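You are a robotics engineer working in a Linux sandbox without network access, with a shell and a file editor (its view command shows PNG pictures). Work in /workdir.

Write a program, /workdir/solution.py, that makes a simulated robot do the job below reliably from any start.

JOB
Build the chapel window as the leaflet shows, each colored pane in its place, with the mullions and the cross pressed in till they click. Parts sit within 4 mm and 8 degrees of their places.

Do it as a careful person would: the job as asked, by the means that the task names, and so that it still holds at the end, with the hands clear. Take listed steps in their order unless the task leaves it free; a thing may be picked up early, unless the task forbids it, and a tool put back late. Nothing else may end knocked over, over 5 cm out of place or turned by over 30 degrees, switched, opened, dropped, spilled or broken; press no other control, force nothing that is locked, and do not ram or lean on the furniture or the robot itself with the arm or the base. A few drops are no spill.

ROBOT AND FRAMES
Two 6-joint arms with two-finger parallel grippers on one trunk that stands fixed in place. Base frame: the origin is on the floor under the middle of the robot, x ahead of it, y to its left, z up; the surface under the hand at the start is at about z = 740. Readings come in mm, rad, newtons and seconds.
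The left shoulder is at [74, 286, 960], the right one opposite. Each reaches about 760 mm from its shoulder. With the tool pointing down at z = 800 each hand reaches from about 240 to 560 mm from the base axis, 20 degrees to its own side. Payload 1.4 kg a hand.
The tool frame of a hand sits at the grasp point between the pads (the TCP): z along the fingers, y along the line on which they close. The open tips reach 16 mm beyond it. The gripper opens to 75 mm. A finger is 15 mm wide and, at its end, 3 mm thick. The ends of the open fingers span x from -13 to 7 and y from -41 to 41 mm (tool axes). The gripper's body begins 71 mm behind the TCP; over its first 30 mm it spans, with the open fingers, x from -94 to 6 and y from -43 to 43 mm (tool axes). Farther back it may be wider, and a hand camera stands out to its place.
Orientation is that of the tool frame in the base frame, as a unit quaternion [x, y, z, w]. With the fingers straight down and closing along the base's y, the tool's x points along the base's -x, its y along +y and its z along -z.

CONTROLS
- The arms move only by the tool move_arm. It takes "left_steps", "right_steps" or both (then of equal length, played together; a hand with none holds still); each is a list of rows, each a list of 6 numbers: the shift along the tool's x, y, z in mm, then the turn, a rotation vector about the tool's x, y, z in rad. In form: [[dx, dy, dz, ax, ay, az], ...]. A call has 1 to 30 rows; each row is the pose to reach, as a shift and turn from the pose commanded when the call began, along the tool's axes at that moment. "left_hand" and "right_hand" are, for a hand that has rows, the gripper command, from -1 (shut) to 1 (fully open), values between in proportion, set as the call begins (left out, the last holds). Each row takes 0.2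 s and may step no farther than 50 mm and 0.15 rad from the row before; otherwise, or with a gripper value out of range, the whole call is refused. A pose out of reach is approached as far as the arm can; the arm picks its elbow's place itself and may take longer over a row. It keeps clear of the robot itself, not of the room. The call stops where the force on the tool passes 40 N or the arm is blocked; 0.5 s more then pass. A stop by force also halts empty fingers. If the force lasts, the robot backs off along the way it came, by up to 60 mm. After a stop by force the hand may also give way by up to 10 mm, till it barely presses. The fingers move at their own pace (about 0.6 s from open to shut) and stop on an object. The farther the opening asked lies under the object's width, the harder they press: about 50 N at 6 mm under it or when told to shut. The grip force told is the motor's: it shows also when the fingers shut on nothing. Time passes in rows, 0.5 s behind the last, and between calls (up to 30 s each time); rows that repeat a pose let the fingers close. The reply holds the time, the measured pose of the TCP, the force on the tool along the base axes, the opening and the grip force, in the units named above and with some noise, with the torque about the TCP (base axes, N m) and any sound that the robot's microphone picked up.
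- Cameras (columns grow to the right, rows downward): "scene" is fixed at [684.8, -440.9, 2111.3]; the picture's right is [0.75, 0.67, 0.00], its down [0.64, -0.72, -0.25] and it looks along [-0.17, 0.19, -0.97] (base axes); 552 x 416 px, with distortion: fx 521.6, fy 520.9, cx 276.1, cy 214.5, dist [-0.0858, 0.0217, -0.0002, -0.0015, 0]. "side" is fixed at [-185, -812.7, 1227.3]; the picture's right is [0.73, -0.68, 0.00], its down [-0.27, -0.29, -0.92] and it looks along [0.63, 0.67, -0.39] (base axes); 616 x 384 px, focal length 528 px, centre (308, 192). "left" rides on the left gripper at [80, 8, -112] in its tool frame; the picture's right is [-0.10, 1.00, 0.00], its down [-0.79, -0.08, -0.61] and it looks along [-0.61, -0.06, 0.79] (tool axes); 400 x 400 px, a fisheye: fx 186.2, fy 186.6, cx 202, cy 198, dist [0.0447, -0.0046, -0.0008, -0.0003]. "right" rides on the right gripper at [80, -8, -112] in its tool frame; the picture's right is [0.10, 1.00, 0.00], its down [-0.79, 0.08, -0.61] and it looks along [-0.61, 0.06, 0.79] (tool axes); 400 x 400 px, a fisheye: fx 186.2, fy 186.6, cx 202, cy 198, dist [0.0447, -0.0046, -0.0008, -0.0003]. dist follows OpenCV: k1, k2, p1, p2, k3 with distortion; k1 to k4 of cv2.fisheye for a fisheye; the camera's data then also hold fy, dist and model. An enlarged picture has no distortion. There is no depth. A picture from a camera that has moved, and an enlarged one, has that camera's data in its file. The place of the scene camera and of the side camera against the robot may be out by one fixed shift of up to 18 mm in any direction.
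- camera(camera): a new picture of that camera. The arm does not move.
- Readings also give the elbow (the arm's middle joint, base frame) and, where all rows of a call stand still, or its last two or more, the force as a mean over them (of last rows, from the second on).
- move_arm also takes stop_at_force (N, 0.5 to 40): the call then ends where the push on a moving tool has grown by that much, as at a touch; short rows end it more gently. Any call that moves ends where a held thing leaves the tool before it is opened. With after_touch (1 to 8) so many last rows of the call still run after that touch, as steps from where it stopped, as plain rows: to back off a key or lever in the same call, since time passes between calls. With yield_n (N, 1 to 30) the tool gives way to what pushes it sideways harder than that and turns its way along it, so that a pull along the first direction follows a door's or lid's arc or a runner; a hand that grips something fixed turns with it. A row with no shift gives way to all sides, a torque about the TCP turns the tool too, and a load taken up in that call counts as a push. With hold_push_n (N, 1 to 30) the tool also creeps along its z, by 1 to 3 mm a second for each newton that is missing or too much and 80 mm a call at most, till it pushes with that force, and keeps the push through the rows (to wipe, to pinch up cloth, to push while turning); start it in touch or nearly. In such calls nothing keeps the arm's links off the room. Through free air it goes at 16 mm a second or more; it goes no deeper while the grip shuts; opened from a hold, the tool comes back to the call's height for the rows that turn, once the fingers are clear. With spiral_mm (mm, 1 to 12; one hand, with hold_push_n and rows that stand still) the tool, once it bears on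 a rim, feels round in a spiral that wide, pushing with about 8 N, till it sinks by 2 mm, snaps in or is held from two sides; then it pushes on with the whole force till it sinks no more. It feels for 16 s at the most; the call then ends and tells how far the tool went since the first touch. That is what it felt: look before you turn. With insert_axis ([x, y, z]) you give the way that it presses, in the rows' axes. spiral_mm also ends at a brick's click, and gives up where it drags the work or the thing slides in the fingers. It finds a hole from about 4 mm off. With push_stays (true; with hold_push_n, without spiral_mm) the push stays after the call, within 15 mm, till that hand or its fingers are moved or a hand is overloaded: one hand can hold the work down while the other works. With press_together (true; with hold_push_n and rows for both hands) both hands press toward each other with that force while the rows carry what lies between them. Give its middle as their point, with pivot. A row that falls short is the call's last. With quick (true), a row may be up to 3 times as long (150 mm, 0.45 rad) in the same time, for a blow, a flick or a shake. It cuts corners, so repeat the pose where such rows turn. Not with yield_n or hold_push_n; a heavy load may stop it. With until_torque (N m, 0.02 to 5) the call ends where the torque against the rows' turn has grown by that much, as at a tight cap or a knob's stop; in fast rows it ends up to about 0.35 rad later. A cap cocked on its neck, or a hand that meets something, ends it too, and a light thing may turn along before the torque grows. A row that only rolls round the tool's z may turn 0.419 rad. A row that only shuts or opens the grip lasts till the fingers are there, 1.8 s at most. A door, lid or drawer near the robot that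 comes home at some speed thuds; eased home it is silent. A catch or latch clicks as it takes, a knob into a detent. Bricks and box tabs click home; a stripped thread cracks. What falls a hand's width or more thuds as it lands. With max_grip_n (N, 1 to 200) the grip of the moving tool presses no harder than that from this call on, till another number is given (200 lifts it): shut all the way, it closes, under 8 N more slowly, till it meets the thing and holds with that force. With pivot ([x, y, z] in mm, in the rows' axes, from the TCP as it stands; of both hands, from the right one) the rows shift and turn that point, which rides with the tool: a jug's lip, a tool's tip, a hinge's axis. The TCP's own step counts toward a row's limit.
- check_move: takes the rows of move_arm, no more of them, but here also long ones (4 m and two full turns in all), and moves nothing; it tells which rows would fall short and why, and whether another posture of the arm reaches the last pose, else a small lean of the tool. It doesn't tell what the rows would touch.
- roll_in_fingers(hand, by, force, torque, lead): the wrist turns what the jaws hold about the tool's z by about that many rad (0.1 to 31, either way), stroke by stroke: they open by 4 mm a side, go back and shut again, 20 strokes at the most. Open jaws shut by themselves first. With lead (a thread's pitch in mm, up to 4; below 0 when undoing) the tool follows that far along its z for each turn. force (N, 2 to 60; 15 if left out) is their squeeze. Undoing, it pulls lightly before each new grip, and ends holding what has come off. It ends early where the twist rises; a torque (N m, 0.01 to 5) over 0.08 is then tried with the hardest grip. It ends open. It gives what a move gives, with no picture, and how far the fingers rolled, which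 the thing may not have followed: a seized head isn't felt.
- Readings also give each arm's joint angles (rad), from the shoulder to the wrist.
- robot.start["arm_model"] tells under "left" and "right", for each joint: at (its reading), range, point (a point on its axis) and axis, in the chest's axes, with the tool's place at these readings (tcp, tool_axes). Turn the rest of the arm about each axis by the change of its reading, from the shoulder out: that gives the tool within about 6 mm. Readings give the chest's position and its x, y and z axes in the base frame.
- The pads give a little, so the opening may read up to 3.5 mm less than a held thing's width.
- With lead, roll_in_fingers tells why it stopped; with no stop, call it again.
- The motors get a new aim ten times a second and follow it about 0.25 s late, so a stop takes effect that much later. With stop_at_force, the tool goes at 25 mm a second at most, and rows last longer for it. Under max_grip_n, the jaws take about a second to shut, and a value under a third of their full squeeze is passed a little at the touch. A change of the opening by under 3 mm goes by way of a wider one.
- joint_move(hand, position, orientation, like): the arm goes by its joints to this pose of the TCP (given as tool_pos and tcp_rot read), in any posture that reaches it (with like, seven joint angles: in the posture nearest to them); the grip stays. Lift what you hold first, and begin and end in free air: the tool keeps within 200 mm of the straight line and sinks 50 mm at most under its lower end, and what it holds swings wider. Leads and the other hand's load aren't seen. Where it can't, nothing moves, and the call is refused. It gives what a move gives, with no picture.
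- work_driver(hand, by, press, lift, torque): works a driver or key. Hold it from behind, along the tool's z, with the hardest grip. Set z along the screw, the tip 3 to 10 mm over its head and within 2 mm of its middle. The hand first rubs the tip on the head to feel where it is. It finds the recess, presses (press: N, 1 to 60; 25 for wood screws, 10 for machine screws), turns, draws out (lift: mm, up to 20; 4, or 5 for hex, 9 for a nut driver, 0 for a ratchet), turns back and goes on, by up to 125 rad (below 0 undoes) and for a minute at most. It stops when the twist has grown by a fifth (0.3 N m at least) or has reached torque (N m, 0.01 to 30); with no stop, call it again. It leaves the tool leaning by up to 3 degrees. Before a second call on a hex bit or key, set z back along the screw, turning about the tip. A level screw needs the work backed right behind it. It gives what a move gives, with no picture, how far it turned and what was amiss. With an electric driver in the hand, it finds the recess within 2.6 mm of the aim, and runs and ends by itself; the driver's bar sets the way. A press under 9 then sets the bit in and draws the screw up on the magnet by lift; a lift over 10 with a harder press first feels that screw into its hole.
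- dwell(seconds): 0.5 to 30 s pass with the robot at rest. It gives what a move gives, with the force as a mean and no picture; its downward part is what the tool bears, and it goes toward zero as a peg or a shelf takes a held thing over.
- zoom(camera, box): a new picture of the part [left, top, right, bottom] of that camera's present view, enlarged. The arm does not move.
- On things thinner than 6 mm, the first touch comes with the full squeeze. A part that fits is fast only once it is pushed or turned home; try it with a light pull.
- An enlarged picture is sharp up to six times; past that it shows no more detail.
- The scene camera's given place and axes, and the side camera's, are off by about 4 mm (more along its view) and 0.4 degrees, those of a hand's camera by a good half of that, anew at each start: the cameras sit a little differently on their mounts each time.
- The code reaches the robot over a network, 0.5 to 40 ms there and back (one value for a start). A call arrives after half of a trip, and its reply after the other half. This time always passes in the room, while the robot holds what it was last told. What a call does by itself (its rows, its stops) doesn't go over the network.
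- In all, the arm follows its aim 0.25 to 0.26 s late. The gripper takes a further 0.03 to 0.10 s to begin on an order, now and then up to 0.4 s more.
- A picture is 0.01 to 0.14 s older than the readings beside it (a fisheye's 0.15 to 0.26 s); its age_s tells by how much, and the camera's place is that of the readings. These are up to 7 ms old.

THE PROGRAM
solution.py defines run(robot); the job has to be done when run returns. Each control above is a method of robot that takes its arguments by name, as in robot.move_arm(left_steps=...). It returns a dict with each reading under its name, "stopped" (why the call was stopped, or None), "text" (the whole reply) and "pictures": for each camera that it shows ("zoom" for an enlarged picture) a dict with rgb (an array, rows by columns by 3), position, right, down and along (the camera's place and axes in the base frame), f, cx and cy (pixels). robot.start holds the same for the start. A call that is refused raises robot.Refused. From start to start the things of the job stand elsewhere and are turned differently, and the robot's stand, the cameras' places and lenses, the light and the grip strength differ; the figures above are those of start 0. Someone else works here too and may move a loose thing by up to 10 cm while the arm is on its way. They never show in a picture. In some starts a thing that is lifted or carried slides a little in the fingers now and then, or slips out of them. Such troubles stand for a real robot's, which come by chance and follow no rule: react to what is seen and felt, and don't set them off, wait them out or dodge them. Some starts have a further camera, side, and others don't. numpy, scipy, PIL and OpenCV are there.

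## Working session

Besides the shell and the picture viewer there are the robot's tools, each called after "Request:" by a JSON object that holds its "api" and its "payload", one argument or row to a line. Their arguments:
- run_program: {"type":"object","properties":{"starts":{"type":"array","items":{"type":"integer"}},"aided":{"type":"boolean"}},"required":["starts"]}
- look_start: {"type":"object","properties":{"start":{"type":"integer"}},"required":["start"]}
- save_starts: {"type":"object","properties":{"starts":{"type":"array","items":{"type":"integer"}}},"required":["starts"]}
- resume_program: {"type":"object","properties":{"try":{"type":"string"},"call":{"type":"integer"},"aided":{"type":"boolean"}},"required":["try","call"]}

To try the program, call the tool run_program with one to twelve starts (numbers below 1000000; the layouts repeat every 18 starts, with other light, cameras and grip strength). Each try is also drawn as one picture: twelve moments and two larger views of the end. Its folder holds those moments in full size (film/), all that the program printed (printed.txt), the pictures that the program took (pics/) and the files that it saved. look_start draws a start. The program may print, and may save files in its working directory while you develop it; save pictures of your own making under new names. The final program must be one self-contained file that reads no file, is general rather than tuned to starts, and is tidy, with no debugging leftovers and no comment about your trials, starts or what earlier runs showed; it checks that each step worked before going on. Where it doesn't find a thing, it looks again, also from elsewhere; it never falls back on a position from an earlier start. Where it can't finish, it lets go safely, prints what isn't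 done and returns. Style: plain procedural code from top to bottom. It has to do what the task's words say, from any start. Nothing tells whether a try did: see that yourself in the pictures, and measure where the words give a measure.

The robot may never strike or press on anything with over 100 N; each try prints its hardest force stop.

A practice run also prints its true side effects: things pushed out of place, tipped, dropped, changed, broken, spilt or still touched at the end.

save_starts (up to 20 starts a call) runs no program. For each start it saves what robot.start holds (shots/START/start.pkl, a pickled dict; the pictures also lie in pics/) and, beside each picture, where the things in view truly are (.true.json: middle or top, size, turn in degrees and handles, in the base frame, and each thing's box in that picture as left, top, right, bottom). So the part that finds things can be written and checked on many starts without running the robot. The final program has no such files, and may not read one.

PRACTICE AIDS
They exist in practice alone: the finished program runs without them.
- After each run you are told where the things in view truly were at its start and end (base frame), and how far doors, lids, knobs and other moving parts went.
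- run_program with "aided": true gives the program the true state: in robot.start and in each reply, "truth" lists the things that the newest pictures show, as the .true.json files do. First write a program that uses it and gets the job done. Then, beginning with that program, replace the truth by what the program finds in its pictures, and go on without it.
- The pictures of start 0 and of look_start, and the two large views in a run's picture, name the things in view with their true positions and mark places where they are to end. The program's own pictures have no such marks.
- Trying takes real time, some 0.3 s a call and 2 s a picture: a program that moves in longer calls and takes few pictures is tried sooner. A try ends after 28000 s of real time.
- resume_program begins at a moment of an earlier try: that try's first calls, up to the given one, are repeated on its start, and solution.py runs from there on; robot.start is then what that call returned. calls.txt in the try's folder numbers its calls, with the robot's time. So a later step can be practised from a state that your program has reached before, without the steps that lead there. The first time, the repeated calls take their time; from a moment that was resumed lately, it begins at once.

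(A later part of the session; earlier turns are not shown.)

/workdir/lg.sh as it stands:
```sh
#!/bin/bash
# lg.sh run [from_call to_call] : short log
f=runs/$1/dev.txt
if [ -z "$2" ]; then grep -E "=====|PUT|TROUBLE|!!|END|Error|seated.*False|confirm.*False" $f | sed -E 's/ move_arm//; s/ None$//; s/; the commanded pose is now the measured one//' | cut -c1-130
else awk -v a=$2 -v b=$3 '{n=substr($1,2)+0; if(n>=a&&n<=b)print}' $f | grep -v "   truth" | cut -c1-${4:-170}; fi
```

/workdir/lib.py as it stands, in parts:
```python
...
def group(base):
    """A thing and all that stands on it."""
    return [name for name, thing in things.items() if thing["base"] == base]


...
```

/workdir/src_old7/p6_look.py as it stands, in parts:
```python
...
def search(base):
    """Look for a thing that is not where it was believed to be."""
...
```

```bash
cd /workdir && ./lg.sh 032_start37 287 350 200; ls runs/032_start37 | grep tr_ | head -5; grep "truth" runs/032_start37/dev.txt | head -2 | cut -c1-900
```

```text
[287 826s]   fit#130 plinth 1 found 0.77 move [ 0.4 -7.7  8. ] [-0.   0.  -0.3]
[287 832s] ===== pane 9 red pane -> plinth right 5 tilt 32 cost 2.01
[290 848s]   fit#131 pane rack 1 found 0.92 move [-3.8  1.4 -3. ] [-0.2  0.3  0.2]
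[290 849s]   fit#132 pane 9 1 found 0.95 move [0.  0.6 0. ] [ 0.2  0.1 -0.2]
[291 851s]     settle (2.0, 0.03) (0.6 -0.2 1.6|0.4)
[293 855s]   fit#133 pane rack 1 found 0.94 move [0.2 1.3 0.3] [-0.1 -0.2  0.1]
[300 868s]     settle (0.8, 0.015) (1.6 0.4 -0.1|0.2) (0.8 -0.5 -0.2|0.5) (-0.0 -1.4 -0.1|0.6) (0.2 -0.9 0.1|0.5) (0.1 1.4 0.6|0.5) (0.2 0.9 0.2|0.5) (0.0 0.4 -0.0|0.6)
[301 870s] closed 4.0 [-0.32  0.    0.06]
[303 876s]   fit#134 pane 9 1 found 0.97 move [-0.2 -0.4  0.5] [-0.1  0.3 -0.2]
[306 885s]   fit#135 pane 9 2 found 0.97 move [-0.6 -0.8 -2.7] [ 0.2 -0.1 -0.2]
[306 886s]   fit#136 plinth 2 found 0.94 move [1.4 3.  2.7] [ 0.4 -0.1 -0. ]
[306 886s]    look [-1.8  0.1 -2.5] [-4.5 -1.6 24. ] tilt 0.4 F[-5.5 -3.2 -2.7]
[316 912s]     settle (0.7, 0.012) (0.4 -0.9 2.8|0.3) (1.2 -0.7 3.4|0.5) (0.9 -0.1 0.6|0.1) (1.2 -0.4 1.5|0.4) (-1.7 -1.3 -2.7|0.6) (0.9 -0.5 1.2|0.4) (-0.6 -0.1 0.2|0.8) (-0.3 -0.0 0.3|0.7) (0.3 -0.1
[318 915s]   fit#137 pane 9 2 found 0.89 move [ 0.2  0.2 -0.1] [ 0.   0.  -0.2]
[318 915s]   fit#138 pane 9 2 found 0.84 move [-0.  -0.2  0.2] [ 0.2 -0.1 -0.3]
[318 915s]   fit#139 plinth 2 found 0.96 move [ 0.4 -0.6  0.5] [ 0.   0.1 -0.1]
[318 915s]    look [ 0.2  0.9 -0.5] [1.1 0.3 5.6] tilt 0.5 F[-2.6 -1.  -1.8]
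[318 915s]     settle (0.7, 0.012) 
[318 915s] over [1.1 0.3 5.6] tilt 0.5 F[-2.6 -1.  -1.8]
[319 919s] dip 0.0 [0.9 0.4 2.6] tilt 0.6 F[-4.2 -2.  -2. ]
[319 919s] let go [0.9 0.4 2.6] tilt 0.6 F[-4.2 -2.  -2. ]
[322 925s]   fit#140 plinth 1 found 0.90 move [ 0.5 -0.  -0.1] [-0.  0. -0.]
[323 927s]   fit#141 pane 9 2 found 0.00 move [0. 0. 0.] [0. 0. 0.]
[323 927s]   fit#142 pane 9 2 found 0.00 move [0. 0. 0.] [0. 0. 0.]
[328 944s]   fit#143 plinth 1 found 0.84 move [ 0.2 -0.6  0.7] [-0.2  0.   0.1]
[329 946s]   fit#144 pane 9 2 found 0.00 move [-0.1  0.  -0.3] [-0.1 -0.   0. ]
[329 946s]   fit#145 pane 9 2 found 0.00 move [-0.  0. -1.] [-0.1  0.   0. ]
[331 952s]   fit#146 plinth 1 found 0.90 move [-1.2  0.9  0.7] [ 0.1  0.2 -0.1]
[332 953s]   fit#147 pane 9 2 found 0.00 move [ 0.2 -0.1  0.4] [-0.1  0.1  0.1]
[332 954s]   fit#148 pane 9 2 found 0.00 move [0.1 0.3 4.5] [0.1 0.5 0.1]
[337 972s]   fit#149 plinth 1 found 0.85 move [-1.8 -2.6  0.3] [-0.3  0.1  0. ]
[338 974s]   fit#150 pane 9 2 found 0.00 move [-0.1  0.1 -0.8] [ 0.3 -0.4 -0.2]
[338 974s]   fit#151 pane 9 2 found 0.00 move [-0.1  0.  -2.1] [-2.   1.4  0.3]
[338 974s] seated pane 9 False
[338 974s] TROUBLE pane 9 does not sit in its place | missing pane 9 [(None, 24.9), (None, 14.0)]
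[344 985s]   fit#152 plinth 1 found 0.89 move [ 2.5 -1.  -0.5] [ 0.  -0.1 -0.3]
[344 985s]   fit#153 pane 9 1 found 0.83 move [ -7.1  -4.8 -10.1] [ 9.3 -4.7 -6.3]
[346 987s]   fit#154 pane 9 2 found 0.68 move [0.1 0.9 1.8] [ 1.1 -1.9  0.7]
[346 987s]   fit#155 pane 9 2 found 0.02 move [ 0.2 -0.5 -1.1] [-0.3  0.2 -0.1]
[346 988s]   fit#156 pane 9 2 found 0.68 move [0.2 1.  1.9] [ 1.2 -2.   0.7]
[346 988s]   fit#157 pane 9 2 found 0.01 move [ 0.4 -0.4  1. ] [-0.1 -0.1  0.1]
[349 994s]   fit#158 pane 9 2 found 0.72 move [ 0.5 -5.8 -0.7] [ 5.2 -4.5  7.1]
[349 994s]    look [18.1 12.2  3.9] 
[349 994s] ===== pane 9 red pane -> plinth left 56 tilt 48 cost 0.45
tr_0338_left.png
tr_0338_right.png
tr_0338_scene.png
tr_0369_left.png
tr_0369_right.png
[342 979s]    truth indow plinth [485, -15, 752] z740-764 y53 t0 | ss tea light [491, 42, 776] z758-794 y-38 t0 | ss tea light [432, -37, 776] z758-794 y-164 t0 | green pane [470, -84, 784] z764-804 y-126 t0 | red pane [507, -34, 902] z872-932 y-127 t25 | green pane [505, -331, 766] z746-786 y-96 t0 | blue pane [358, -392, 766] z746-786 y-96 t0 | yellow pane [513, -257, 766] z746-786 y-96 t0 | blue pane [443, -250, 766] z746-786 y-96 t0 | purple pane [498, -406, 766] z746-786 y-96 t0 | white pane [436, -324, 766] z746-786 y-96 t0 | purple pane [366, -317, 766] z746-786 y-96 t0 | window gable [309, -8, 775] z740-810 y83 t0 | oved mullion [527, -6, 823] z748-897 y-126 t0 | oved mullion [489, -58, 823] z748-897 y-127 t0 | oved mullion [451, -109, 823] z748-897 y-126 t0
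[373 1057s]    truth indow plinth [486, -17, 752] z740-764 y54 t0 | ss tea light [492, 41, 776] z758-794 y-37 t0 | ss tea light [432, -38, 776] z758-794 y-164 t0 | green pane [470, -86, 784] z764-804 y-127 t0 | red pane [507, -34, 792] z764-820 y131 t90 | green pane [505, -331, 766] z746-786 y-96 t0 | blue pane [358, -392, 766] z746-786 y-96 t0 | yellow pane [513, -257, 766] z746-786 y-96 t0 | blue pane [443, -250, 766] z746-786 y-96 t0 | purple pane [498, -406, 766] z746-786 y-96 t0 | white pane [436, -324, 766] z746-786 y-96 t0 | purple pane [366, -317, 766] z746-786 y-96 t0 | window gable [309, -8, 775] z740-810 y83 t0 | oved mullion [527, -7, 823] z748-897 y-126 t0 | oved mullion [489, -62, 824] z749-899 y-127 t3 | oved mullion [449, -114, 823] z748-898 y-126 t3
```

```bash
cd /workdir && ./lg.sh 032_start47 436 530 220
```

```text
[436 1156s]   fit#191 pane 7 2 found 0.94 move [-0.  -0.   0.4] [ 0.3 -0.3 -0.4]
[436 1156s]   fit#192 pane 7 2 found 0.95 move [-0.5 -0.1  1.2] [ 0.3 -0.5 -0.4]
[436 1156s] seated pane 7 True
[436 1156s] PUT pane 7 latched 4
[436 1156s] ===== pane 8 purple pane -> plinth right 56 tilt 24 cost 0.03
[438 1163s]   fit#193 pane rack 1 found 0.96 move [-3.5  0.4 -5.2] [-0.2  0.7  0.1]
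[438 1163s]   fit#194 pane 8 1 found 0.95 move [-0.3  0.6  0.1] [0.1 0.1 0.8]
[439 1165s]     settle (2.0, 0.03) (0.8 -1.6 -0.6|0.2)
[441 1168s]   fit#195 pane rack 1 found 0.89 move [ 0.5  1.1 -0.1] [-0.1  0.1  0.1]
[448 1179s]     settle (0.8, 0.015) (2.1 -0.4 1.7|0.4) (0.1 -0.9 -0.0|0.2) (-1.1 -0.3 -0.1|0.5) (-0.0 1.2 0.3|0.7) (0.0 1.2 0.5|0.6) (-0.6 -0.8 0.3|0.3) (0.1 0.4 0.5|0.6)
[449 1181s] closed 55.7 [-0.55 -0.   -0.39]
[451 1186s]   fit#196 pane 8 1 found 1.00 move [-1.8 -1.3  1. ] [-0.1 -0.1 -0.2]
[454 1195s]   fit#197 pane 8 2 found 1.00 move [-0.9 -0.1  0.5] [-0.  -0.5 -0.3]
[454 1195s]   fit#198 plinth 2 found 0.82 move [0.7 0.4 2.5] [ 0.3 -0.1 -0. ]
[454 1195s]    look [ 0.8  0.1 -2.2] [-0.  -0.1 23.9] tilt 0.5 F[ 0.4  0.  -0.8]
[459 1208s]     settle (0.7, 0.012) (2.4 0.2 2.6|0.4) (0.2 -0.9 0.6|0.0) (-0.1 0.7 0.5|0.4) (-0.1 0.2 -1.5|0.4)
[461 1210s]   fit#199 pane 8 2 found 0.99 move [ 0.1 -0.   0. ] [ 0.1 -0.   0.1]
[461 1210s]   fit#200 plinth 2 found 0.84 move [ 0.5 -0.7  0.3] [ 0.   0.  -0.1]
[461 1210s]    look [ 0.9  0.3 -0.2] [ 1.4 -0.6  4.3] tilt 0.4 F[-1.7 -0.4 -1.1]
[462 1213s]     settle (0.7, 0.012) (0.4 -0.4 -0.8|0.1)
[464 1215s]   fit#201 pane 8 2 found 0.99 move [-0.  -0.  -0.1] [ 0.1 -0.1  0.1]
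[464 1216s]   fit#202 plinth 2 found 0.84 move [-0.1  0.4  0.2] [ 0.1  0.  -0. ]
[464 1216s]    look [-0.1 -0.1 -0.1] [-0.2 -1.4  4.9] tilt 0.1 F[-0.8 -0.4 -1.1]
[464 1216s]     settle (0.7, 0.012) 
[464 1216s] over [-0.2 -1.4  4.9] tilt 0.1 F[-0.8 -0.4 -1.1]
[465 1220s] dip 0.0 [-0.8 -1.   2.6] tilt 0.3 F[ 1.5  1.2 -0.1]
[465 1220s] let go [-0.8 -1.   2.6] tilt 0.3 F[ 1.5  1.2 -0.1]
[466 1221s]    !! move_arm pop, pop None
[468 1225s]   fit#203 plinth 1 found 0.74 move [ 0.7 -0.5 -0.3] [-0.  -0.  -0.1]
[469 1227s]   fit#204 pane 8 2 found 0.98 move [-0.9 -0.1 -0.2] [-0.6  0.1  1.8]
[469 1227s] seated pane 8 True
[469 1227s] PUT pane 8 latched 2
[471 1231s]   fit#205 plinth 1 found 0.81 move [-0.3  2.  -1.2] [0.1 0.1 0.2]
[472 1233s]   fit#206 mullion 1 2 found 0.92 move [-0.  -0.3  1.2] [ 2.1 -0.   0.1]
[472 1233s]   fit#207 mullion 1 2 found 0.91 move [-0.  -0.2  0.9] [2.2 0.1 0.4]
[473 1235s]   fit#208 mullion 3 2 found 0.80 move [-0.1 -0.   0.6] [-0.1 -0.1 -0. ]
[473 1235s]   fit#209 mullion 3 2 found 0.79 move [-0.  -0.   0.7] [-0.  -0.2 -0. ]
[474 1237s]   fit#210 mullion 4 2 found 0.94 move [-0.1  0.1  0.8] [ 0.1 -0.   0.3]
[474 1237s]   fit#211 mullion 4 2 found 0.94 move [-0.1  0.1  1. ] [ 0.2 -0.1  0.6]
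[475 1238s]   fit#212 mullion 2 2 found 0.96 move [-0.1  0.1  0.8] [-0.  -0.1  0.3]
[476 1240s] loosest mullion 1 [('1', array([-0.1, -5.4,  1.1])), ('3', array([-0.4,  0.1,  0.6])), ('4', array([-0.2, -0.1,  0.8])), ('2', array([-0.3,  0.1,  0.8]))] oved mullion [429, -48, 823] z748-897 y-86 t0 | oved 
[476 1240s] ===== mullion 1 mullion -> plinth right 18 tilt 24 cost 0.72
[478 1247s]   fit#213 plinth 1 found 0.89 move [-2.6  1.3  0.6] [0.1 0.3 0.1]
[478 1247s]   fit#214 mullion 1 1 found 0.90 move [-0.2  0.   0. ] [ 0.   0.3 -0.7]
[479 1249s]     settle (2.0, 0.03) (0.3 -0.4 0.4|0.3)
[481 1253s]   fit#215 plinth 1 found 0.91 move [-0.6  0.   0. ] [-0. -0.  0.]
[485 1259s]     settle (0.8, 0.015) (0.7 -0.9 1.0|0.2) (0.2 1.0 0.9|0.5) (0.3 -0.8 -0.2|0.6) (0.5 -0.4 -0.1|0.4)
[486 1262s]    !! move_arm snap None
[486 1262s] closed 17.1 [ 0.79  0.   -0.3 ]
[487 1268s]    !! move_arm pop, pop None
[491 1282s] pressed  [-0.2  0.5  1.2] 1 of 3
[491 1282s] let go 
[494 1287s]   fit#216 plinth 1 found 0.88 move [ 1.2 -1.7 -0.2] [-0.1 -0.1 -0.1]
[495 1289s]   fit#217 mullion 1 2 found 0.95 move [ 0.1 -0.3  1.3] [ 0.2 -0.1  0.4]
[495 1289s]   fit#218 mullion 1 2 found 0.95 move [ 0.1 -0.4  1.5] [ 0.2 -0.1  0.4]
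[495 1289s] seated mullion 1 True
[497 1296s]   fit#219 plinth 1 found 0.82 move [ 2.4 -0.7  0.7] [ 0.1 -0.3 -0.1]
[498 1297s]   fit#220 mullion 1 2 found 0.86 move [-0.  -0.2  0.7] [ 0.2  0.  -0.1]
[498 1298s]   fit#221 mullion 1 2 found 0.84 move [-0.  -0.2  0.7] [ 0.2  0.  -0.2]
[499 1299s]   fit#222 mullion 3 2 found 0.79 move [-0.1  0.2  1.5] [-1.8 -0.7 -0.3]
[499 1300s]   fit#223 mullion 3 2 found 0.78 move [-0.  -0.   1.3] [-2.  -0.5 -0.5]
[500 1301s]   fit#224 mullion 4 2 found 0.92 move [-0.1  0.3  1. ] [-0.9 -0.3  0.5]
[500 1301s]   fit#225 mullion 4 2 found 0.93 move [-0.2  0.2  0.6] [-1.2 -0.   0.6]
[501 1303s]   fit#226 mullion 2 2 found 0.92 move [-0.3  0.2  1. ] [-0.3 -0.1  0.2]
[501 1303s]   fit#227 mullion 2 2 found 0.93 move [-0.3  0.2  0.8] [-0.4  0.   0.4]
[502 1304s] loosest mullion 3 [('1', array([ 0. , -0.6,  0.7])), ('3', array([-1.7,  4.6,  1.4])), ('4', array([-0.8,  2.5,  1. ])), ('2', array([-0.5,  0.9,  1. ]))] oved mullion [429, -49, 823] z748-897 y-86 t1 | oved 
[502 1305s] ===== mullion 3 mullion -> plinth right 18 tilt 32 cost 0.34
[504 1311s]   fit#228 plinth 1 found 0.89 move [-2.1  1.5  0.6] [0.1 0.1 0.2]
[504 1311s]   fit#229 mullion 3 1 found 0.87 move [-0.1 -0.1  0. ] [-0.   0.4 -0.6]
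[505 1313s]     settle (2.0, 0.03) (0.9 0.1 1.5|0.4)
[507 1316s]   fit#230 plinth 1 found 0.87 move [-0.8  0.4  0.3] [-0.   0.1  0.1]
[509 1320s]     settle (0.8, 0.015) (0.5 -0.6 0.6|0.2) (0.1 -0.3 -0.6|0.4)
[510 1323s]    !! move_arm snap, pop None
[510 1323s] closed 17.1 [0.81 0.   0.23]
[515 1340s] pressed  [ 0.4 -0.6  1.7] 1 of 2
[515 1340s] let go 
[518 1345s]   fit#231 plinth 1 found 0.83 move [ 0.9 -0.2  0.1] [ 0.  -0.1 -0. ]
[519 1347s]   fit#232 mullion 3 2 found 0.88 move [-0.   0.1  1. ] [-0.1 -0.1 -0.5]
[519 1347s]   fit#233 mullion 3 2 found 0.88 move [0.  0.1 1. ] [-0.1 -0.1 -0.6]
[519 1347s] seated mullion 3 True
[521 1353s]   fit#234 plinth 1 found 0.83 move [ 3.1 -0.5 -0.5] [ 0.  -0.2 -0.1]
[522 1355s]   fit#235 mullion 1 2 found 0.89 move [ 0.  -0.4  1.3] [2.1 0.1 0. ]
[522 1356s]   fit#236 mullion 1 2 found 0.86 move [-0.  -0.3  1. ] [2.2 0.3 0.2]
[523 1357s]   fit#237 mullion 3 2 found 0.80 move [-0.1  0.   1. ] [-0.  -0.1 -0.5]
[523 1358s]   fit#238 mullion 3 2 found 0.80 move [-0.1 -0.   1.1] [-0.  -0.1 -0.7]
[524 1359s]   fit#239 mullion 4 2 found 0.90 move [-0.2  0.3  1. ] [-0.5 -0.1  0.4]
[524 1360s]   fit#240 mullion 4 2 found 0.90 move [-0.3  0.3  0.8] [-0.6 -0.   0.6]
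[525 1361s]   fit#241 mullion 2 2 found 0.95 move [-0.5  0.4  1. ] [-0.1 -0.   0.1]
[525 1361s]   fit#242 mullion 2 2 found 0.94 move [-0.5  0.4  0.9] [-0.2  0.   0.2]
[526 1363s] loosest mullion 4 [('1', array([ 0.3, -5.6,  1.3])), ('3', array([-0.2,  0. ,  1. ])), ('4', array([-0.6,  1.5,  1. ])), ('2', array([-0.6,  0.6,  1. ]))] oved mullion [430, -48, 823] z748-897 y-85 t1 | oved 
[526 1363s] ===== mullion 4 mullion -> plinth left 18 tilt 32 cost 0.33
```

```bash
cd /workdir && ./lg.sh 032_start51 596 770 200 | grep -v "fit#" | cut -c1-200
```

```text
[596 1643s] seated gable True
[596 1643s] PUT gable latched 4
[596 1643s] ===== cross cross -> gable left 10 tilt 48 cost 1.20
[607 1663s]     settle (2.0, 0.03) (-0.7 -0.5 -3.2|0.9) (0.6 0.0 3.4|0.2) (-1.0 0.3 -3.7|1.0) (1.4 -0.4 3.7|0.3) (-1.4 -0.0 -2.7|1.0) (0.7 1.5 1.8|0.5) (-0.9 -0.2 -1.8|0.8) (0.8 -0.5 2.1|0.1) (-0.3 -0
[619 1688s]     settle (0.8, 0.015) (8.4 -0.6 9.4|2.4) (8.6 -0.9 8.9|2.5) (8.6 -1.1 8.7|2.4) (9.1 -0.9 8.3|2.5) (9.3 -1.8 8.4|2.5) (9.3 -1.6 8.5|2.4) (9.3 -1.8 8.5|2.4) (9.3 -1.7 8.4|2.3) (9.3 -1.7 8.
[620 1690s] closed 8.9 [-11.57  -0.     1.57]
[625 1710s]    look [-0.4 -2.8 -9.7] [-9.4  4.6  8.5] tilt 3.6 F[-1.7  1.4 -1.9]
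[636 1739s]     settle (0.7, 0.012) (-3.4 -0.4 -8.0|1.3) (-1.0 1.2 -4.5|0.8) (-1.3 0.7 0.1|0.4) (-1.2 1.5 -1.7|0.8) (-1.1 1.4 -1.4|0.7) (0.4 -0.9 0.1|0.4) (-4.3 3.8 -2.6|1.5) (-0.3 0.6 -0.1|0.5) (-0.6
[638 1743s]    look [-0.2 -0.8 -0.1] [-0.5 -0.8  6.5] tilt 0.3 F[ 0.5 -0.7  0.5]
[638 1743s]     settle (0.7, 0.012) 
[638 1743s] over [-0.5 -0.8  6.5] tilt 0.5 F[ 0.5 -0.7  0.5]
[639 1748s] dip 0.8 [-1.2 -0.6 -2.5] tilt 1.6 F[ 0.5 -0.1  1.8]
[639 1748s] over [-1.2 -0.6 -2.5] tilt 1.6 F[ 0.5 -0.1  1.8]
[640 1752s] dip 2.0 [-1. -0. -3.] tilt 1.7 F[ 0.1 -1.4  3.3]
[643 1760s]     settle (0.7, 0.012) (-2.0 -0.8 -1.6|0.4) (0.4 -0.0 -0.1|0.4)
[645 1763s]    look [-0.2 -0.  -0.1] [ 0.  -0.1  6. ] tilt 0.4 F[ 0.  -2.  -0.1]
[645 1763s]     settle (0.7, 0.012) 
[645 1763s] over [ 0.  -0.1  5.9] tilt 0.4 F[ 0.  -2.  -0.1]
[646 1768s] dip 0.8 [-0.5  0.4 -2.7] tilt 1.3 F[-1.3  1.4  1. ]
[646 1768s] over [-0.5  0.4 -2.7] tilt 1.3 F[-1.3  1.4  1. ]
[647 1772s] dip 2.0 [-0.7  0.7 -2.9] tilt 1.4 F[0.  0.6 2.2]
[650 1780s]     settle (0.7, 0.012) (-1.3 0.5 0.7|0.5) (0.4 0.2 1.1|0.5)
[652 1783s]    look [-0.5 -0.7  0.3] [ 0.9 -0.6  7.5] tilt 0.3 F[-0.8  0.5  0.2]
[652 1783s]     settle (0.7, 0.012) 
[652 1783s] over [ 0.9 -0.6  7.5] tilt 0.2 F[-0.8  0.5  0.2]
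[653 1787s] dip 0.8 [-0.1 -1.3 -2.5] tilt 1.2 F[ 2.4 -1.2  2.8]
[653 1787s] over [-0.1 -1.3 -2.5] tilt 1.2 F[ 2.4 -1.2  2.8]
[654 1792s] dip 2.0 [-0.1 -1.1 -2.7] tilt 1.3 F[ 2.2 -2.4  3.8]
[659 1806s]     settle (0.7, 0.012) (0.7 -0.5 -1.1|0.2) (-1.7 1.2 -3.6|0.7) (-1.6 0.5 -3.1|0.6) (0.3 0.5 0.0|0.2)
[661 1809s]    look [0.5 0.4 0.1] [-0.5  1.   6.1] tilt 0.2 F[-0.1 -0.6 -0.2]
[662 1812s]     settle (0.7, 0.012) (0.2 -0.3 0.1|0.3)
[664 1815s]    look [-0.2 -0.1  0.2] [-1.6 -0.4  6.2] tilt 0.4 F[ 1.6 -1.6  0. ]
[664 1815s]     settle (0.7, 0.012) 
[664 1815s] over [-1.5 -0.4  6.1] tilt 0.3 F[ 1.6 -1.6  0. ]
[665 1820s] dip 0.8 [-1.6 -0.4 -2.2] tilt 1.2 F[-1.7  2.2  0.4]
[665 1820s] over [-1.6 -0.4 -2.2] tilt 1.2 F[-1.7  2.2  0.4]
[666 1824s] dip 2.0 [-1.9 -0.7 -2.6] tilt 1.3 F[-2.8  2.6  0.5]
[666 1824s] TROUBLE cross does not go in | missing None [('cross', 8.9), (None, 14.1)]
[675 1839s]    look [-0.1  0.3 -0.3] [ 0.6  0.1 25.6] tilt 0.4 F[ 3.7 -2.3  2.9]
[677 1845s]     settle (0.7, 0.012) (-0.4 -0.2 -0.0|0.4)
[679 1848s]    look [-0.6 -1.5  0.5] [-1.2 -1.6  6.4] tilt 0.6 F[-0.6 -0.1 -1.6]
[684 1860s]     settle (0.7, 0.012) (0.5 -1.2 0.6|0.1) (-3.4 3.3 -1.8|1.2) (0.5 -1.0 0.7|0.2) (-3.4 2.4 -1.4|1.1) (-0.0 -0.4 0.6|0.3)
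[686 1862s]    look [ 0.5  1.2 -0.1] [1.  0.8 6.9] tilt 0.4 F[-0.6  1.1 -2.3]
[688 1869s]     settle (0.7, 0.012) (-4.8 4.2 -2.3|1.7) (0.1 -0.1 0.3|0.3)
[690 1871s]    look [-0.2 -0.1  0.3] [-0.6 -0.3  6.1] tilt 0.2 F[ 2.  -1.2  0.6]
[690 1872s]     settle (0.7, 0.012) 
[690 1872s] over [-0.5 -0.3  6.1] tilt 0.3 F[ 2.  -1.2  0.6]
[691 1876s] dip 0.8 [-1.4 -0.9 -2.2] tilt 1.2 F[-1.4  0.   1.2]
[691 1876s] over [-1.4 -0.9 -2.2] tilt 1.2 F[-1.4  0.   1.2]
[692 1880s] dip 2.0 [-1.2 -0.4 -2.5] tilt 1.3 F[ 1.2 -0.3  3.2]
[697 1892s]     settle (0.7, 0.012) (0.6 0.0 1.5|0.3) (-0.4 -1.0 0.7|0.2) (-0.1 -0.7 0.6|0.1) (0.2 -0.1 0.9|0.1)
[699 1895s]    look [ 0.2 -0.1 -0.1] [-0.8 -0.1  6.5] tilt 0.2 F[ 0.4 -1.2  0.5]
[699 1895s]     settle (0.7, 0.012) 
[699 1895s] over [-0.7 -0.1  6.5] tilt 0.2 F[ 0.4 -1.2  0.5]
[700 1900s] dip 0.8 [-0.4  0.3 -2.8] tilt 1.2 F[0.2 0.7 1.1]
[700 1900s] over [-0.4  0.3 -2.8] tilt 1.2 F[0.2 0.7 1.1]
[701 1903s] dip 2.0 [-0.6  0.2 -3. ] tilt 1.3 F[ 1.8 -1.8  3.6]
[709 1924s]     settle (0.7, 0.012) (2.1 -2.3 3.6|0.9) (-1.0 2.5 0.1|0.8) (1.3 -1.1 1.2|0.4) (-0.6 1.3 0.2|0.5) (-1.0 0.5 0.1|0.4) (1.5 -1.1 1.6|0.5) (0.4 0.1 1.0|0.4)
[711 1926s]    look [0.1 0.1 0.1] [1.5 0.1 7.2] tilt 0.3 F[ 2.6 -2.5  1.2]
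[711 1926s]     settle (0.7, 0.012) 
[711 1926s] over [1.5 0.1 7.1] tilt 0.3 F[ 2.6 -2.5  1.2]
[712 1931s] dip 0.8 [ 1.5  0.3 -3.8] tilt 1.5 F[-1.2  2.3 -0.7]
[712 1931s] over [ 1.5  0.3 -3.8] tilt 1.5 F[-1.2  2.3 -0.7]
[713 1936s]    !! move_arm pop, pop, pop None
[713 1936s] dip 2.0 [ 1.4 -0.3 -5.7] tilt 1.7 F[-1.4  1.   0.3]
[713 1936s] let go [ 1.4 -0.3 -5.7] tilt 1.7 F[-1.4  1.   0.3]
[717 1943s] seated cross True
[721 1949s]     settle (1.0, 0.05) (-0.1 0.7 -1.6|0.5) (-0.2 0.1 -1.3|0.6)
[723 1953s]    !! move_arm snap, snap None
[726 1962s] pressed  [ 1.8 -1.8  4.8] 3 of 5
[728 1966s]     settle (1.0, 0.05) (-0.9 0.4 -0.1|0.5)
[733 1979s] pressed  [-0.9  2.1  0.8] 3 of 5
[735 1984s]     settle (1.0, 0.05) (0.1 0.1 0.5|0.2)
[740 1999s] pressed  [ 0.3 -0.7  3.4] 3 of 5
[741 2002s] PUT cross latched 3
[746 2014s]     settle (1.0, 0.05) (-0.6 -0.6 -0.0|0.1)
[749 2025s]    !! move_arm pop, pop None
[750 2029s]    !! move_arm snap None
[751 2032s] pressed  [-1.9  1.1  1.1] 2 of 5
[753 2038s]     settle (1.0, 0.05) (0.8 -0.3 -1.0|0.4)
[758 2053s] pressed  [ 2.1 -1.1  4.3] 2 of 5
[760 2059s]     settle (1.0, 0.05) (-0.0 -0.3 0.9|0.3)
[764 2073s]    !! move_arm pop None
[765 2076s] pressed  [-0.8 -0.1  2.1] 1 of 5
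[767 2084s] ===== gable crown -> [284.  -9.] left 26 tilt 56 cost 3.84
[770 2093s]     settle (2.0, 0.03) (-1.3 0.1 -1.4|0.2)
```

```bash
cd /workdir; cat vf.py vz.py | head -50
```

```text
# vf.py run n[:view] ... -> v/a.png
exec(open('off.py').read())
F=fits(sys.argv[1]);ims=[]
for a in sys.argv[2:]:
    plain=a.endswith('p');a=a.rstrip('p')
    n,k=(a+':0').split(':')[:2];r=F[int(n)];v=restore(r)[int(k)]
    im=overlay(v,r['names'],2) if not plain else v['rgb'][:,:,::-1].astype(np.uint8)
    im=cv2.resize(im,(int(im.shape[1]*620/im.shape[0]),620),interpolation=cv2.INTER_AREA if not plain else cv2.INTER_CUBIC)
    cv2.putText(im,a,(5,20),0,.7,(0,255,255),2);ims.append(im)
mont(ims,'v/a.png',min(3,len(ims)) if len(ims)!=4 else 2)
# vz.py run n:view[:x0,y0,x1,y1][p] ... crop + overlay of plinth group and fit names
exec(open('off.py').read())
F=fits(sys.argv[1]);ims=[]
for a in sys.argv[2:]:
    plain=a.endswith('p');parts=a.rstrip('p').split(':');r=F[int(parts[0])];v=restore(r)[int(parts[1])]
    k=4 if v['fisheye'] else 2
    im=overlay(v,r['names'],k) if not plain else cv2.resize(v['rgb'][:,:,::-1].astype(np.uint8),None,fx=k,fy=k,interpolation=cv2.INTER_CUBIC)
    if len(parts)>2:
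        b=[int(float(x)*im.shape[0]) for x in parts[2].split(',')];im=im[b[1]:b[3],b[0]:b[2]]
    im=cv2.resize(im,(int(im.shape[1]*620/im.shape[0]),620),interpolation=cv2.INTER_CUBIC)
    cv2.putText(im,a,(5,20),0,.6,(0,255,255),2);ims.append(im)
mont(ims,'v/a.png',min(3,len(ims)) if len(ims)!=4 else 2)
```

```bash
cd /workdir && for r in runs/02[5-9]_* runs/03*; do grep -A12 -E "=====.*pane ->" $r/dev.txt >/dev/null 2>&1; awk -v r=$(basename $r) '/=====/{g=$0} /let go/{ if (g ~ /pane -> plinth/) {split(g,a," "); l=$0; print r, a[5], a[10], a[11], a[13], l}}' $r/dev.txt; done | sed -E 's/\[[0-9]+ [0-9]+s\] let go//; s/ F\[.*//' > a.txt; wc -l a.txt; python3 - <<'E'
import re,numpy as np
R=[]
for l in open('/workdir/a.txt'):
    m=re.search(r'\[(.*)\] tilt (.*)',l)
    if m: R.append([*map(float,m.group(1).split()),float(m.group(2)), l.split()[3]=='5'])
R=np.array(R);print(len(R),R.mean(0),R.std(0));print(np.percentile(abs(R),[50,80,90,97,100],axis=0))
E
```

```text
134 a.txt
134 [ 0.02313433 -0.01492537  1.69029851  0.64328358  0.1119403 ] [0.54140698 0.48584554 3.73792323 0.27844123 0.31529299]
[[ 0.3    0.3    1.6    0.7    0.   ]
 [ 0.7    0.6    2.68   0.9    0.   ]
 [ 0.9    0.8    3.3    1.     1.   ]
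 [ 1.1    0.901  4.401  1.101  1.   ]
 [ 1.5    1.7   40.6    1.5    1.   ]]
```

```bash
cd /workdir && python3 vf.py 032_start47 201:1 204:1p 204:0p 206:0p 209:0p 209:1p
```

```text
(no output)
```

View /workdir/v/a.png

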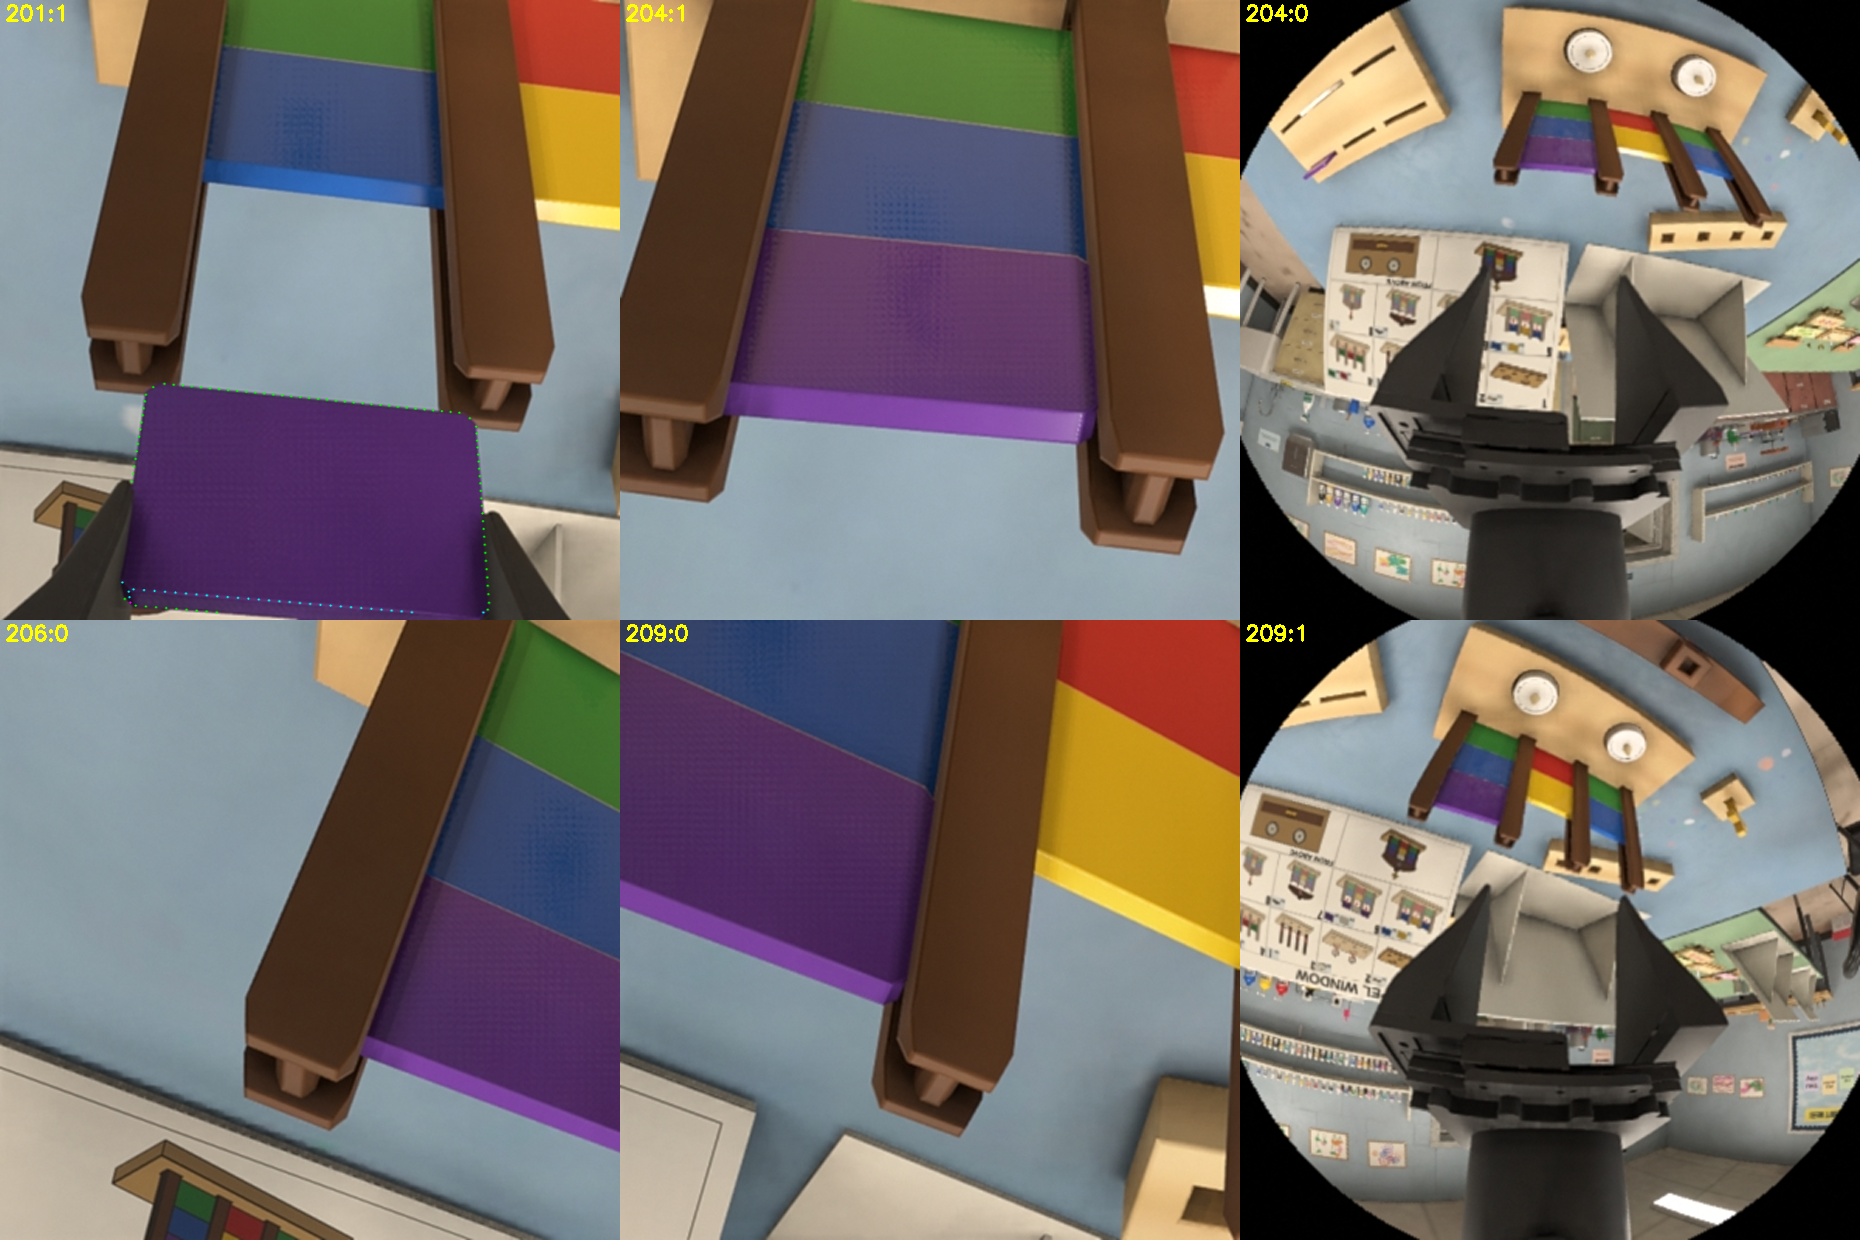

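```bash
cd /workdir && ./lg.sh 032_start51 596 640 200 | grep "fit#" | cut -c1-110 | head -14; python3 vf.py 032_start37 138:1 139:1 141:1p 141:0p 146:0p 154:0 && cp v/a.png v/b.png; grep -l max_grip src_old*/* *.py | head
```

```text
[596 1643s]   fit#256 gable 2 found 0.98 move [-0.8  0.1  0.5] [-0.2  0.4  0.1]
[598 1648s]   fit#257 holder 1 found 0.83 move [-2.2 -1.4 -6.2] [ 0.2  1.  -0.4]
[598 1649s]   fit#258 cross 1 found 0.68 move [-0.1  0.1 -0. ] [ 0.4 -0.   0. ]
[609 1666s]   fit#259 holder 1 found 0.91 move [ 0.1 -0.7 -0.4] [ 0.1  0.  -0. ]
[622 1697s]   fit#260 cross 1 found 0.75 move [ 0.9 -0.   0.1] [-0.5 -0.  -0.2]
[622 1697s]   fit#261 cross 1 found 0.75 move [ 2.1 -0.2 -0.3] [-0.4  0.1 -0.1]
[622 1697s]   fit#262 cross 1 found 0.55 move [ 14.9  -1.5 -11.5] [-0.6 -3.5 -0.2]
[625 1709s]   fit#263 cross 2 found 0.91 move [-0.6  0.1 -1.3] [-0.3  0.1 -0.4]
[625 1709s]   fit#264 cross 2 found 0.91 move [-0.3  0.1 -1.4] [-0.3  0.2 -0.3]
[625 1710s]   fit#265 plinth 2 found 0.95 move [ 3.9 -1.6  9.4] [-0.9 -0.7  0.4]
[625 1710s]   fit#266 gable 2 found 0.96 move [-0.2 -0.3  0.1] [-0.3  0.  -0. ]
[638 1742s]   fit#267 cross 2 found 0.91 move [ 0.2 -0.2  0.8] [-0.   0.  -0.3]
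[638 1742s]   fit#268 cross 2 found 0.92 move [ 0.1 -0.2  0.8] [-0.   0.1 -0.4]
[638 1743s]   fit#269 plinth 2 found 0.94 move [0.4 1.  0.2] [ 0.  -0.1  0.1]
e9.py
```

View /workdir/v/b.png

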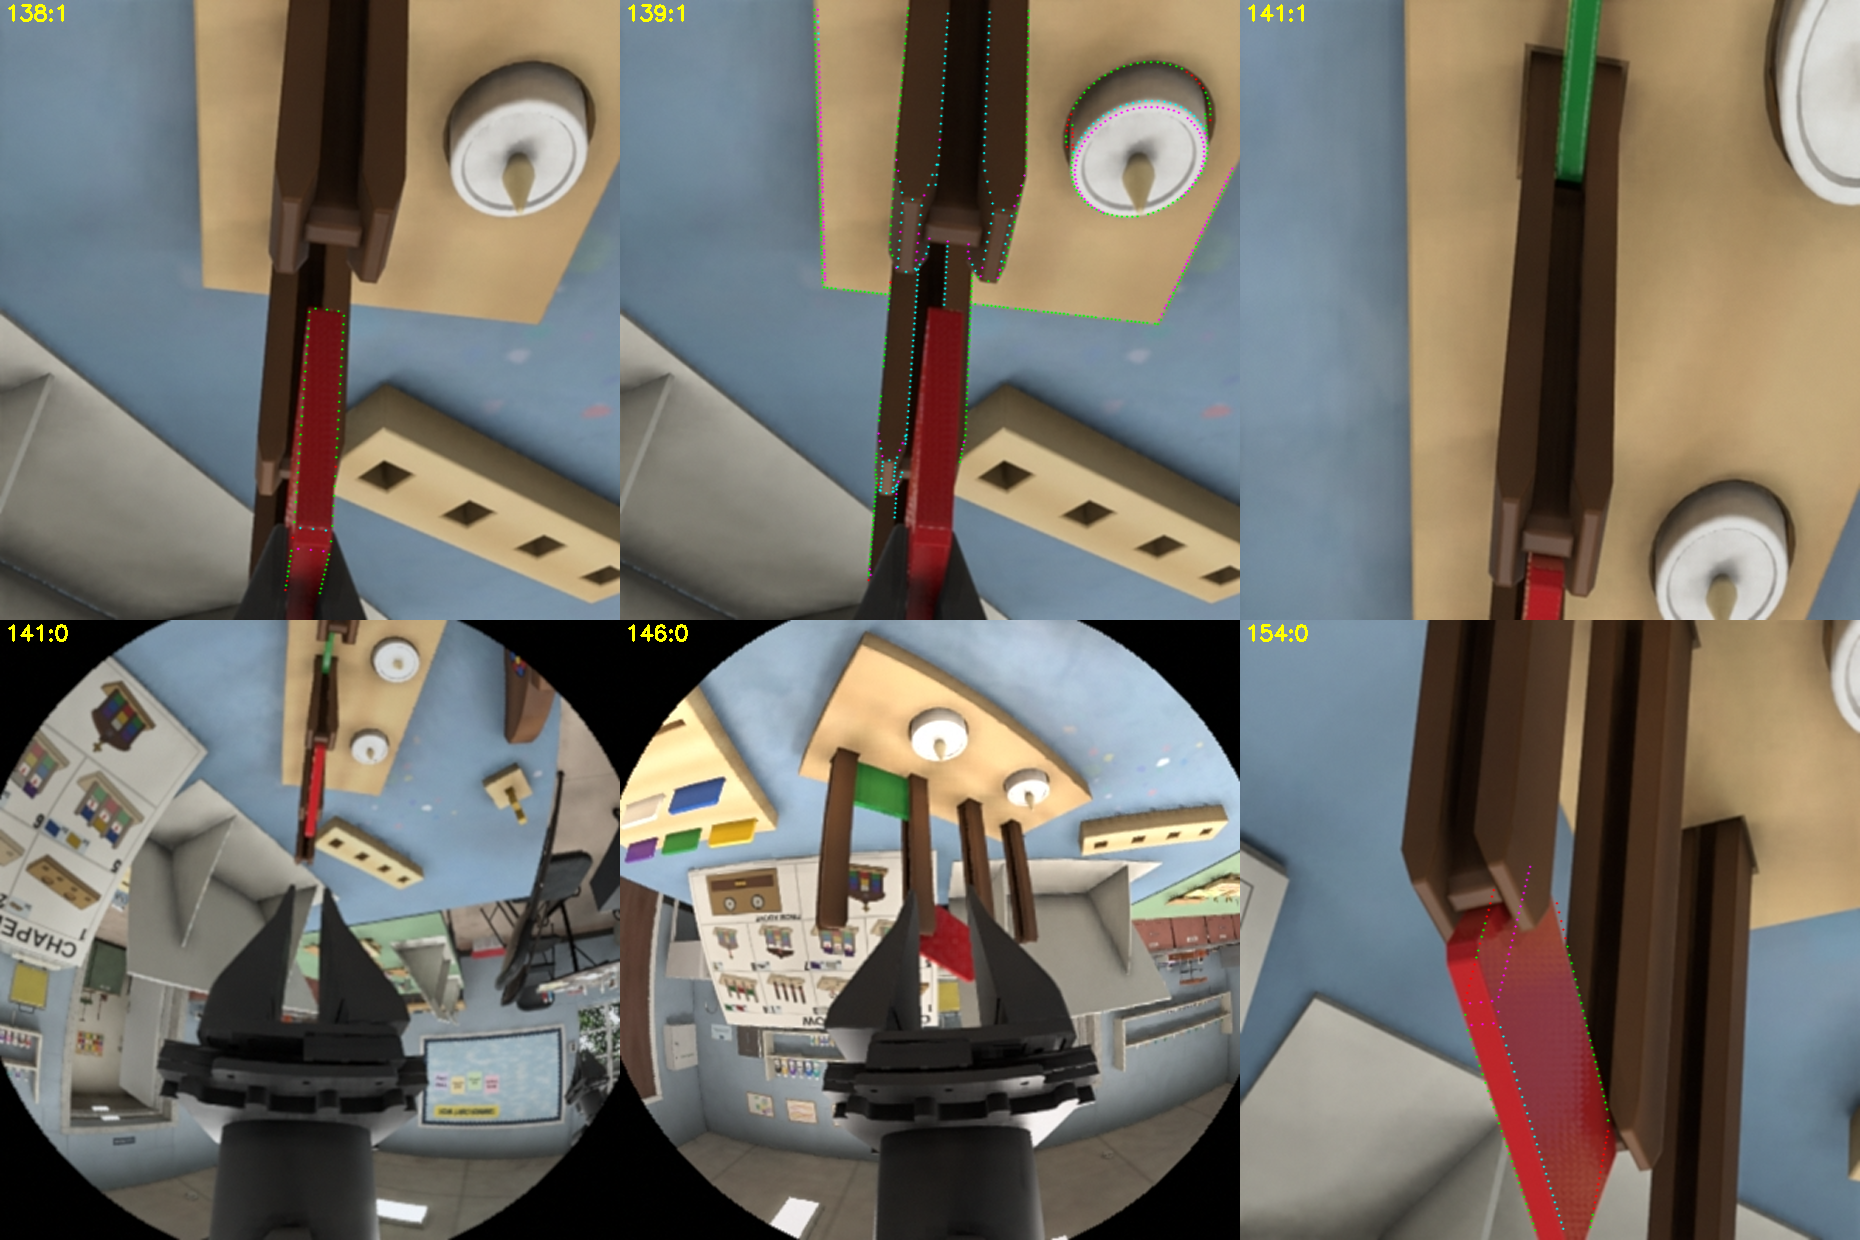

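```bash
cd /workdir && python3 vf.py 032_start51 257:0 259:0 260:0 268:1 270:1 268:0p; ./lg.sh 032_start51 606 622 400 | grep settle
```

```text
[607 1663s]     settle (2.0, 0.03) (-0.7 -0.5 -3.2|0.9) (0.6 0.0 3.4|0.2) (-1.0 0.3 -3.7|1.0) (1.4 -0.4 3.7|0.3) (-1.4 -0.0 -2.7|1.0) (0.7 1.5 1.8|0.5) (-0.9 -0.2 -1.8|0.8) (0.8 -0.5 2.1|0.1) (-0.3 -0.2 -0.5|0.5)
[619 1688s]     settle (0.8, 0.015) (8.4 -0.6 9.4|2.4) (8.6 -0.9 8.9|2.5) (8.6 -1.1 8.7|2.4) (9.1 -0.9 8.3|2.5) (9.3 -1.8 8.4|2.5) (9.3 -1.6 8.5|2.4) (9.3 -1.8 8.5|2.4) (9.3 -1.7 8.4|2.3) (9.3 -1.7 8.3|2.2) (9.4 -1.6 8.3|2.2)
```

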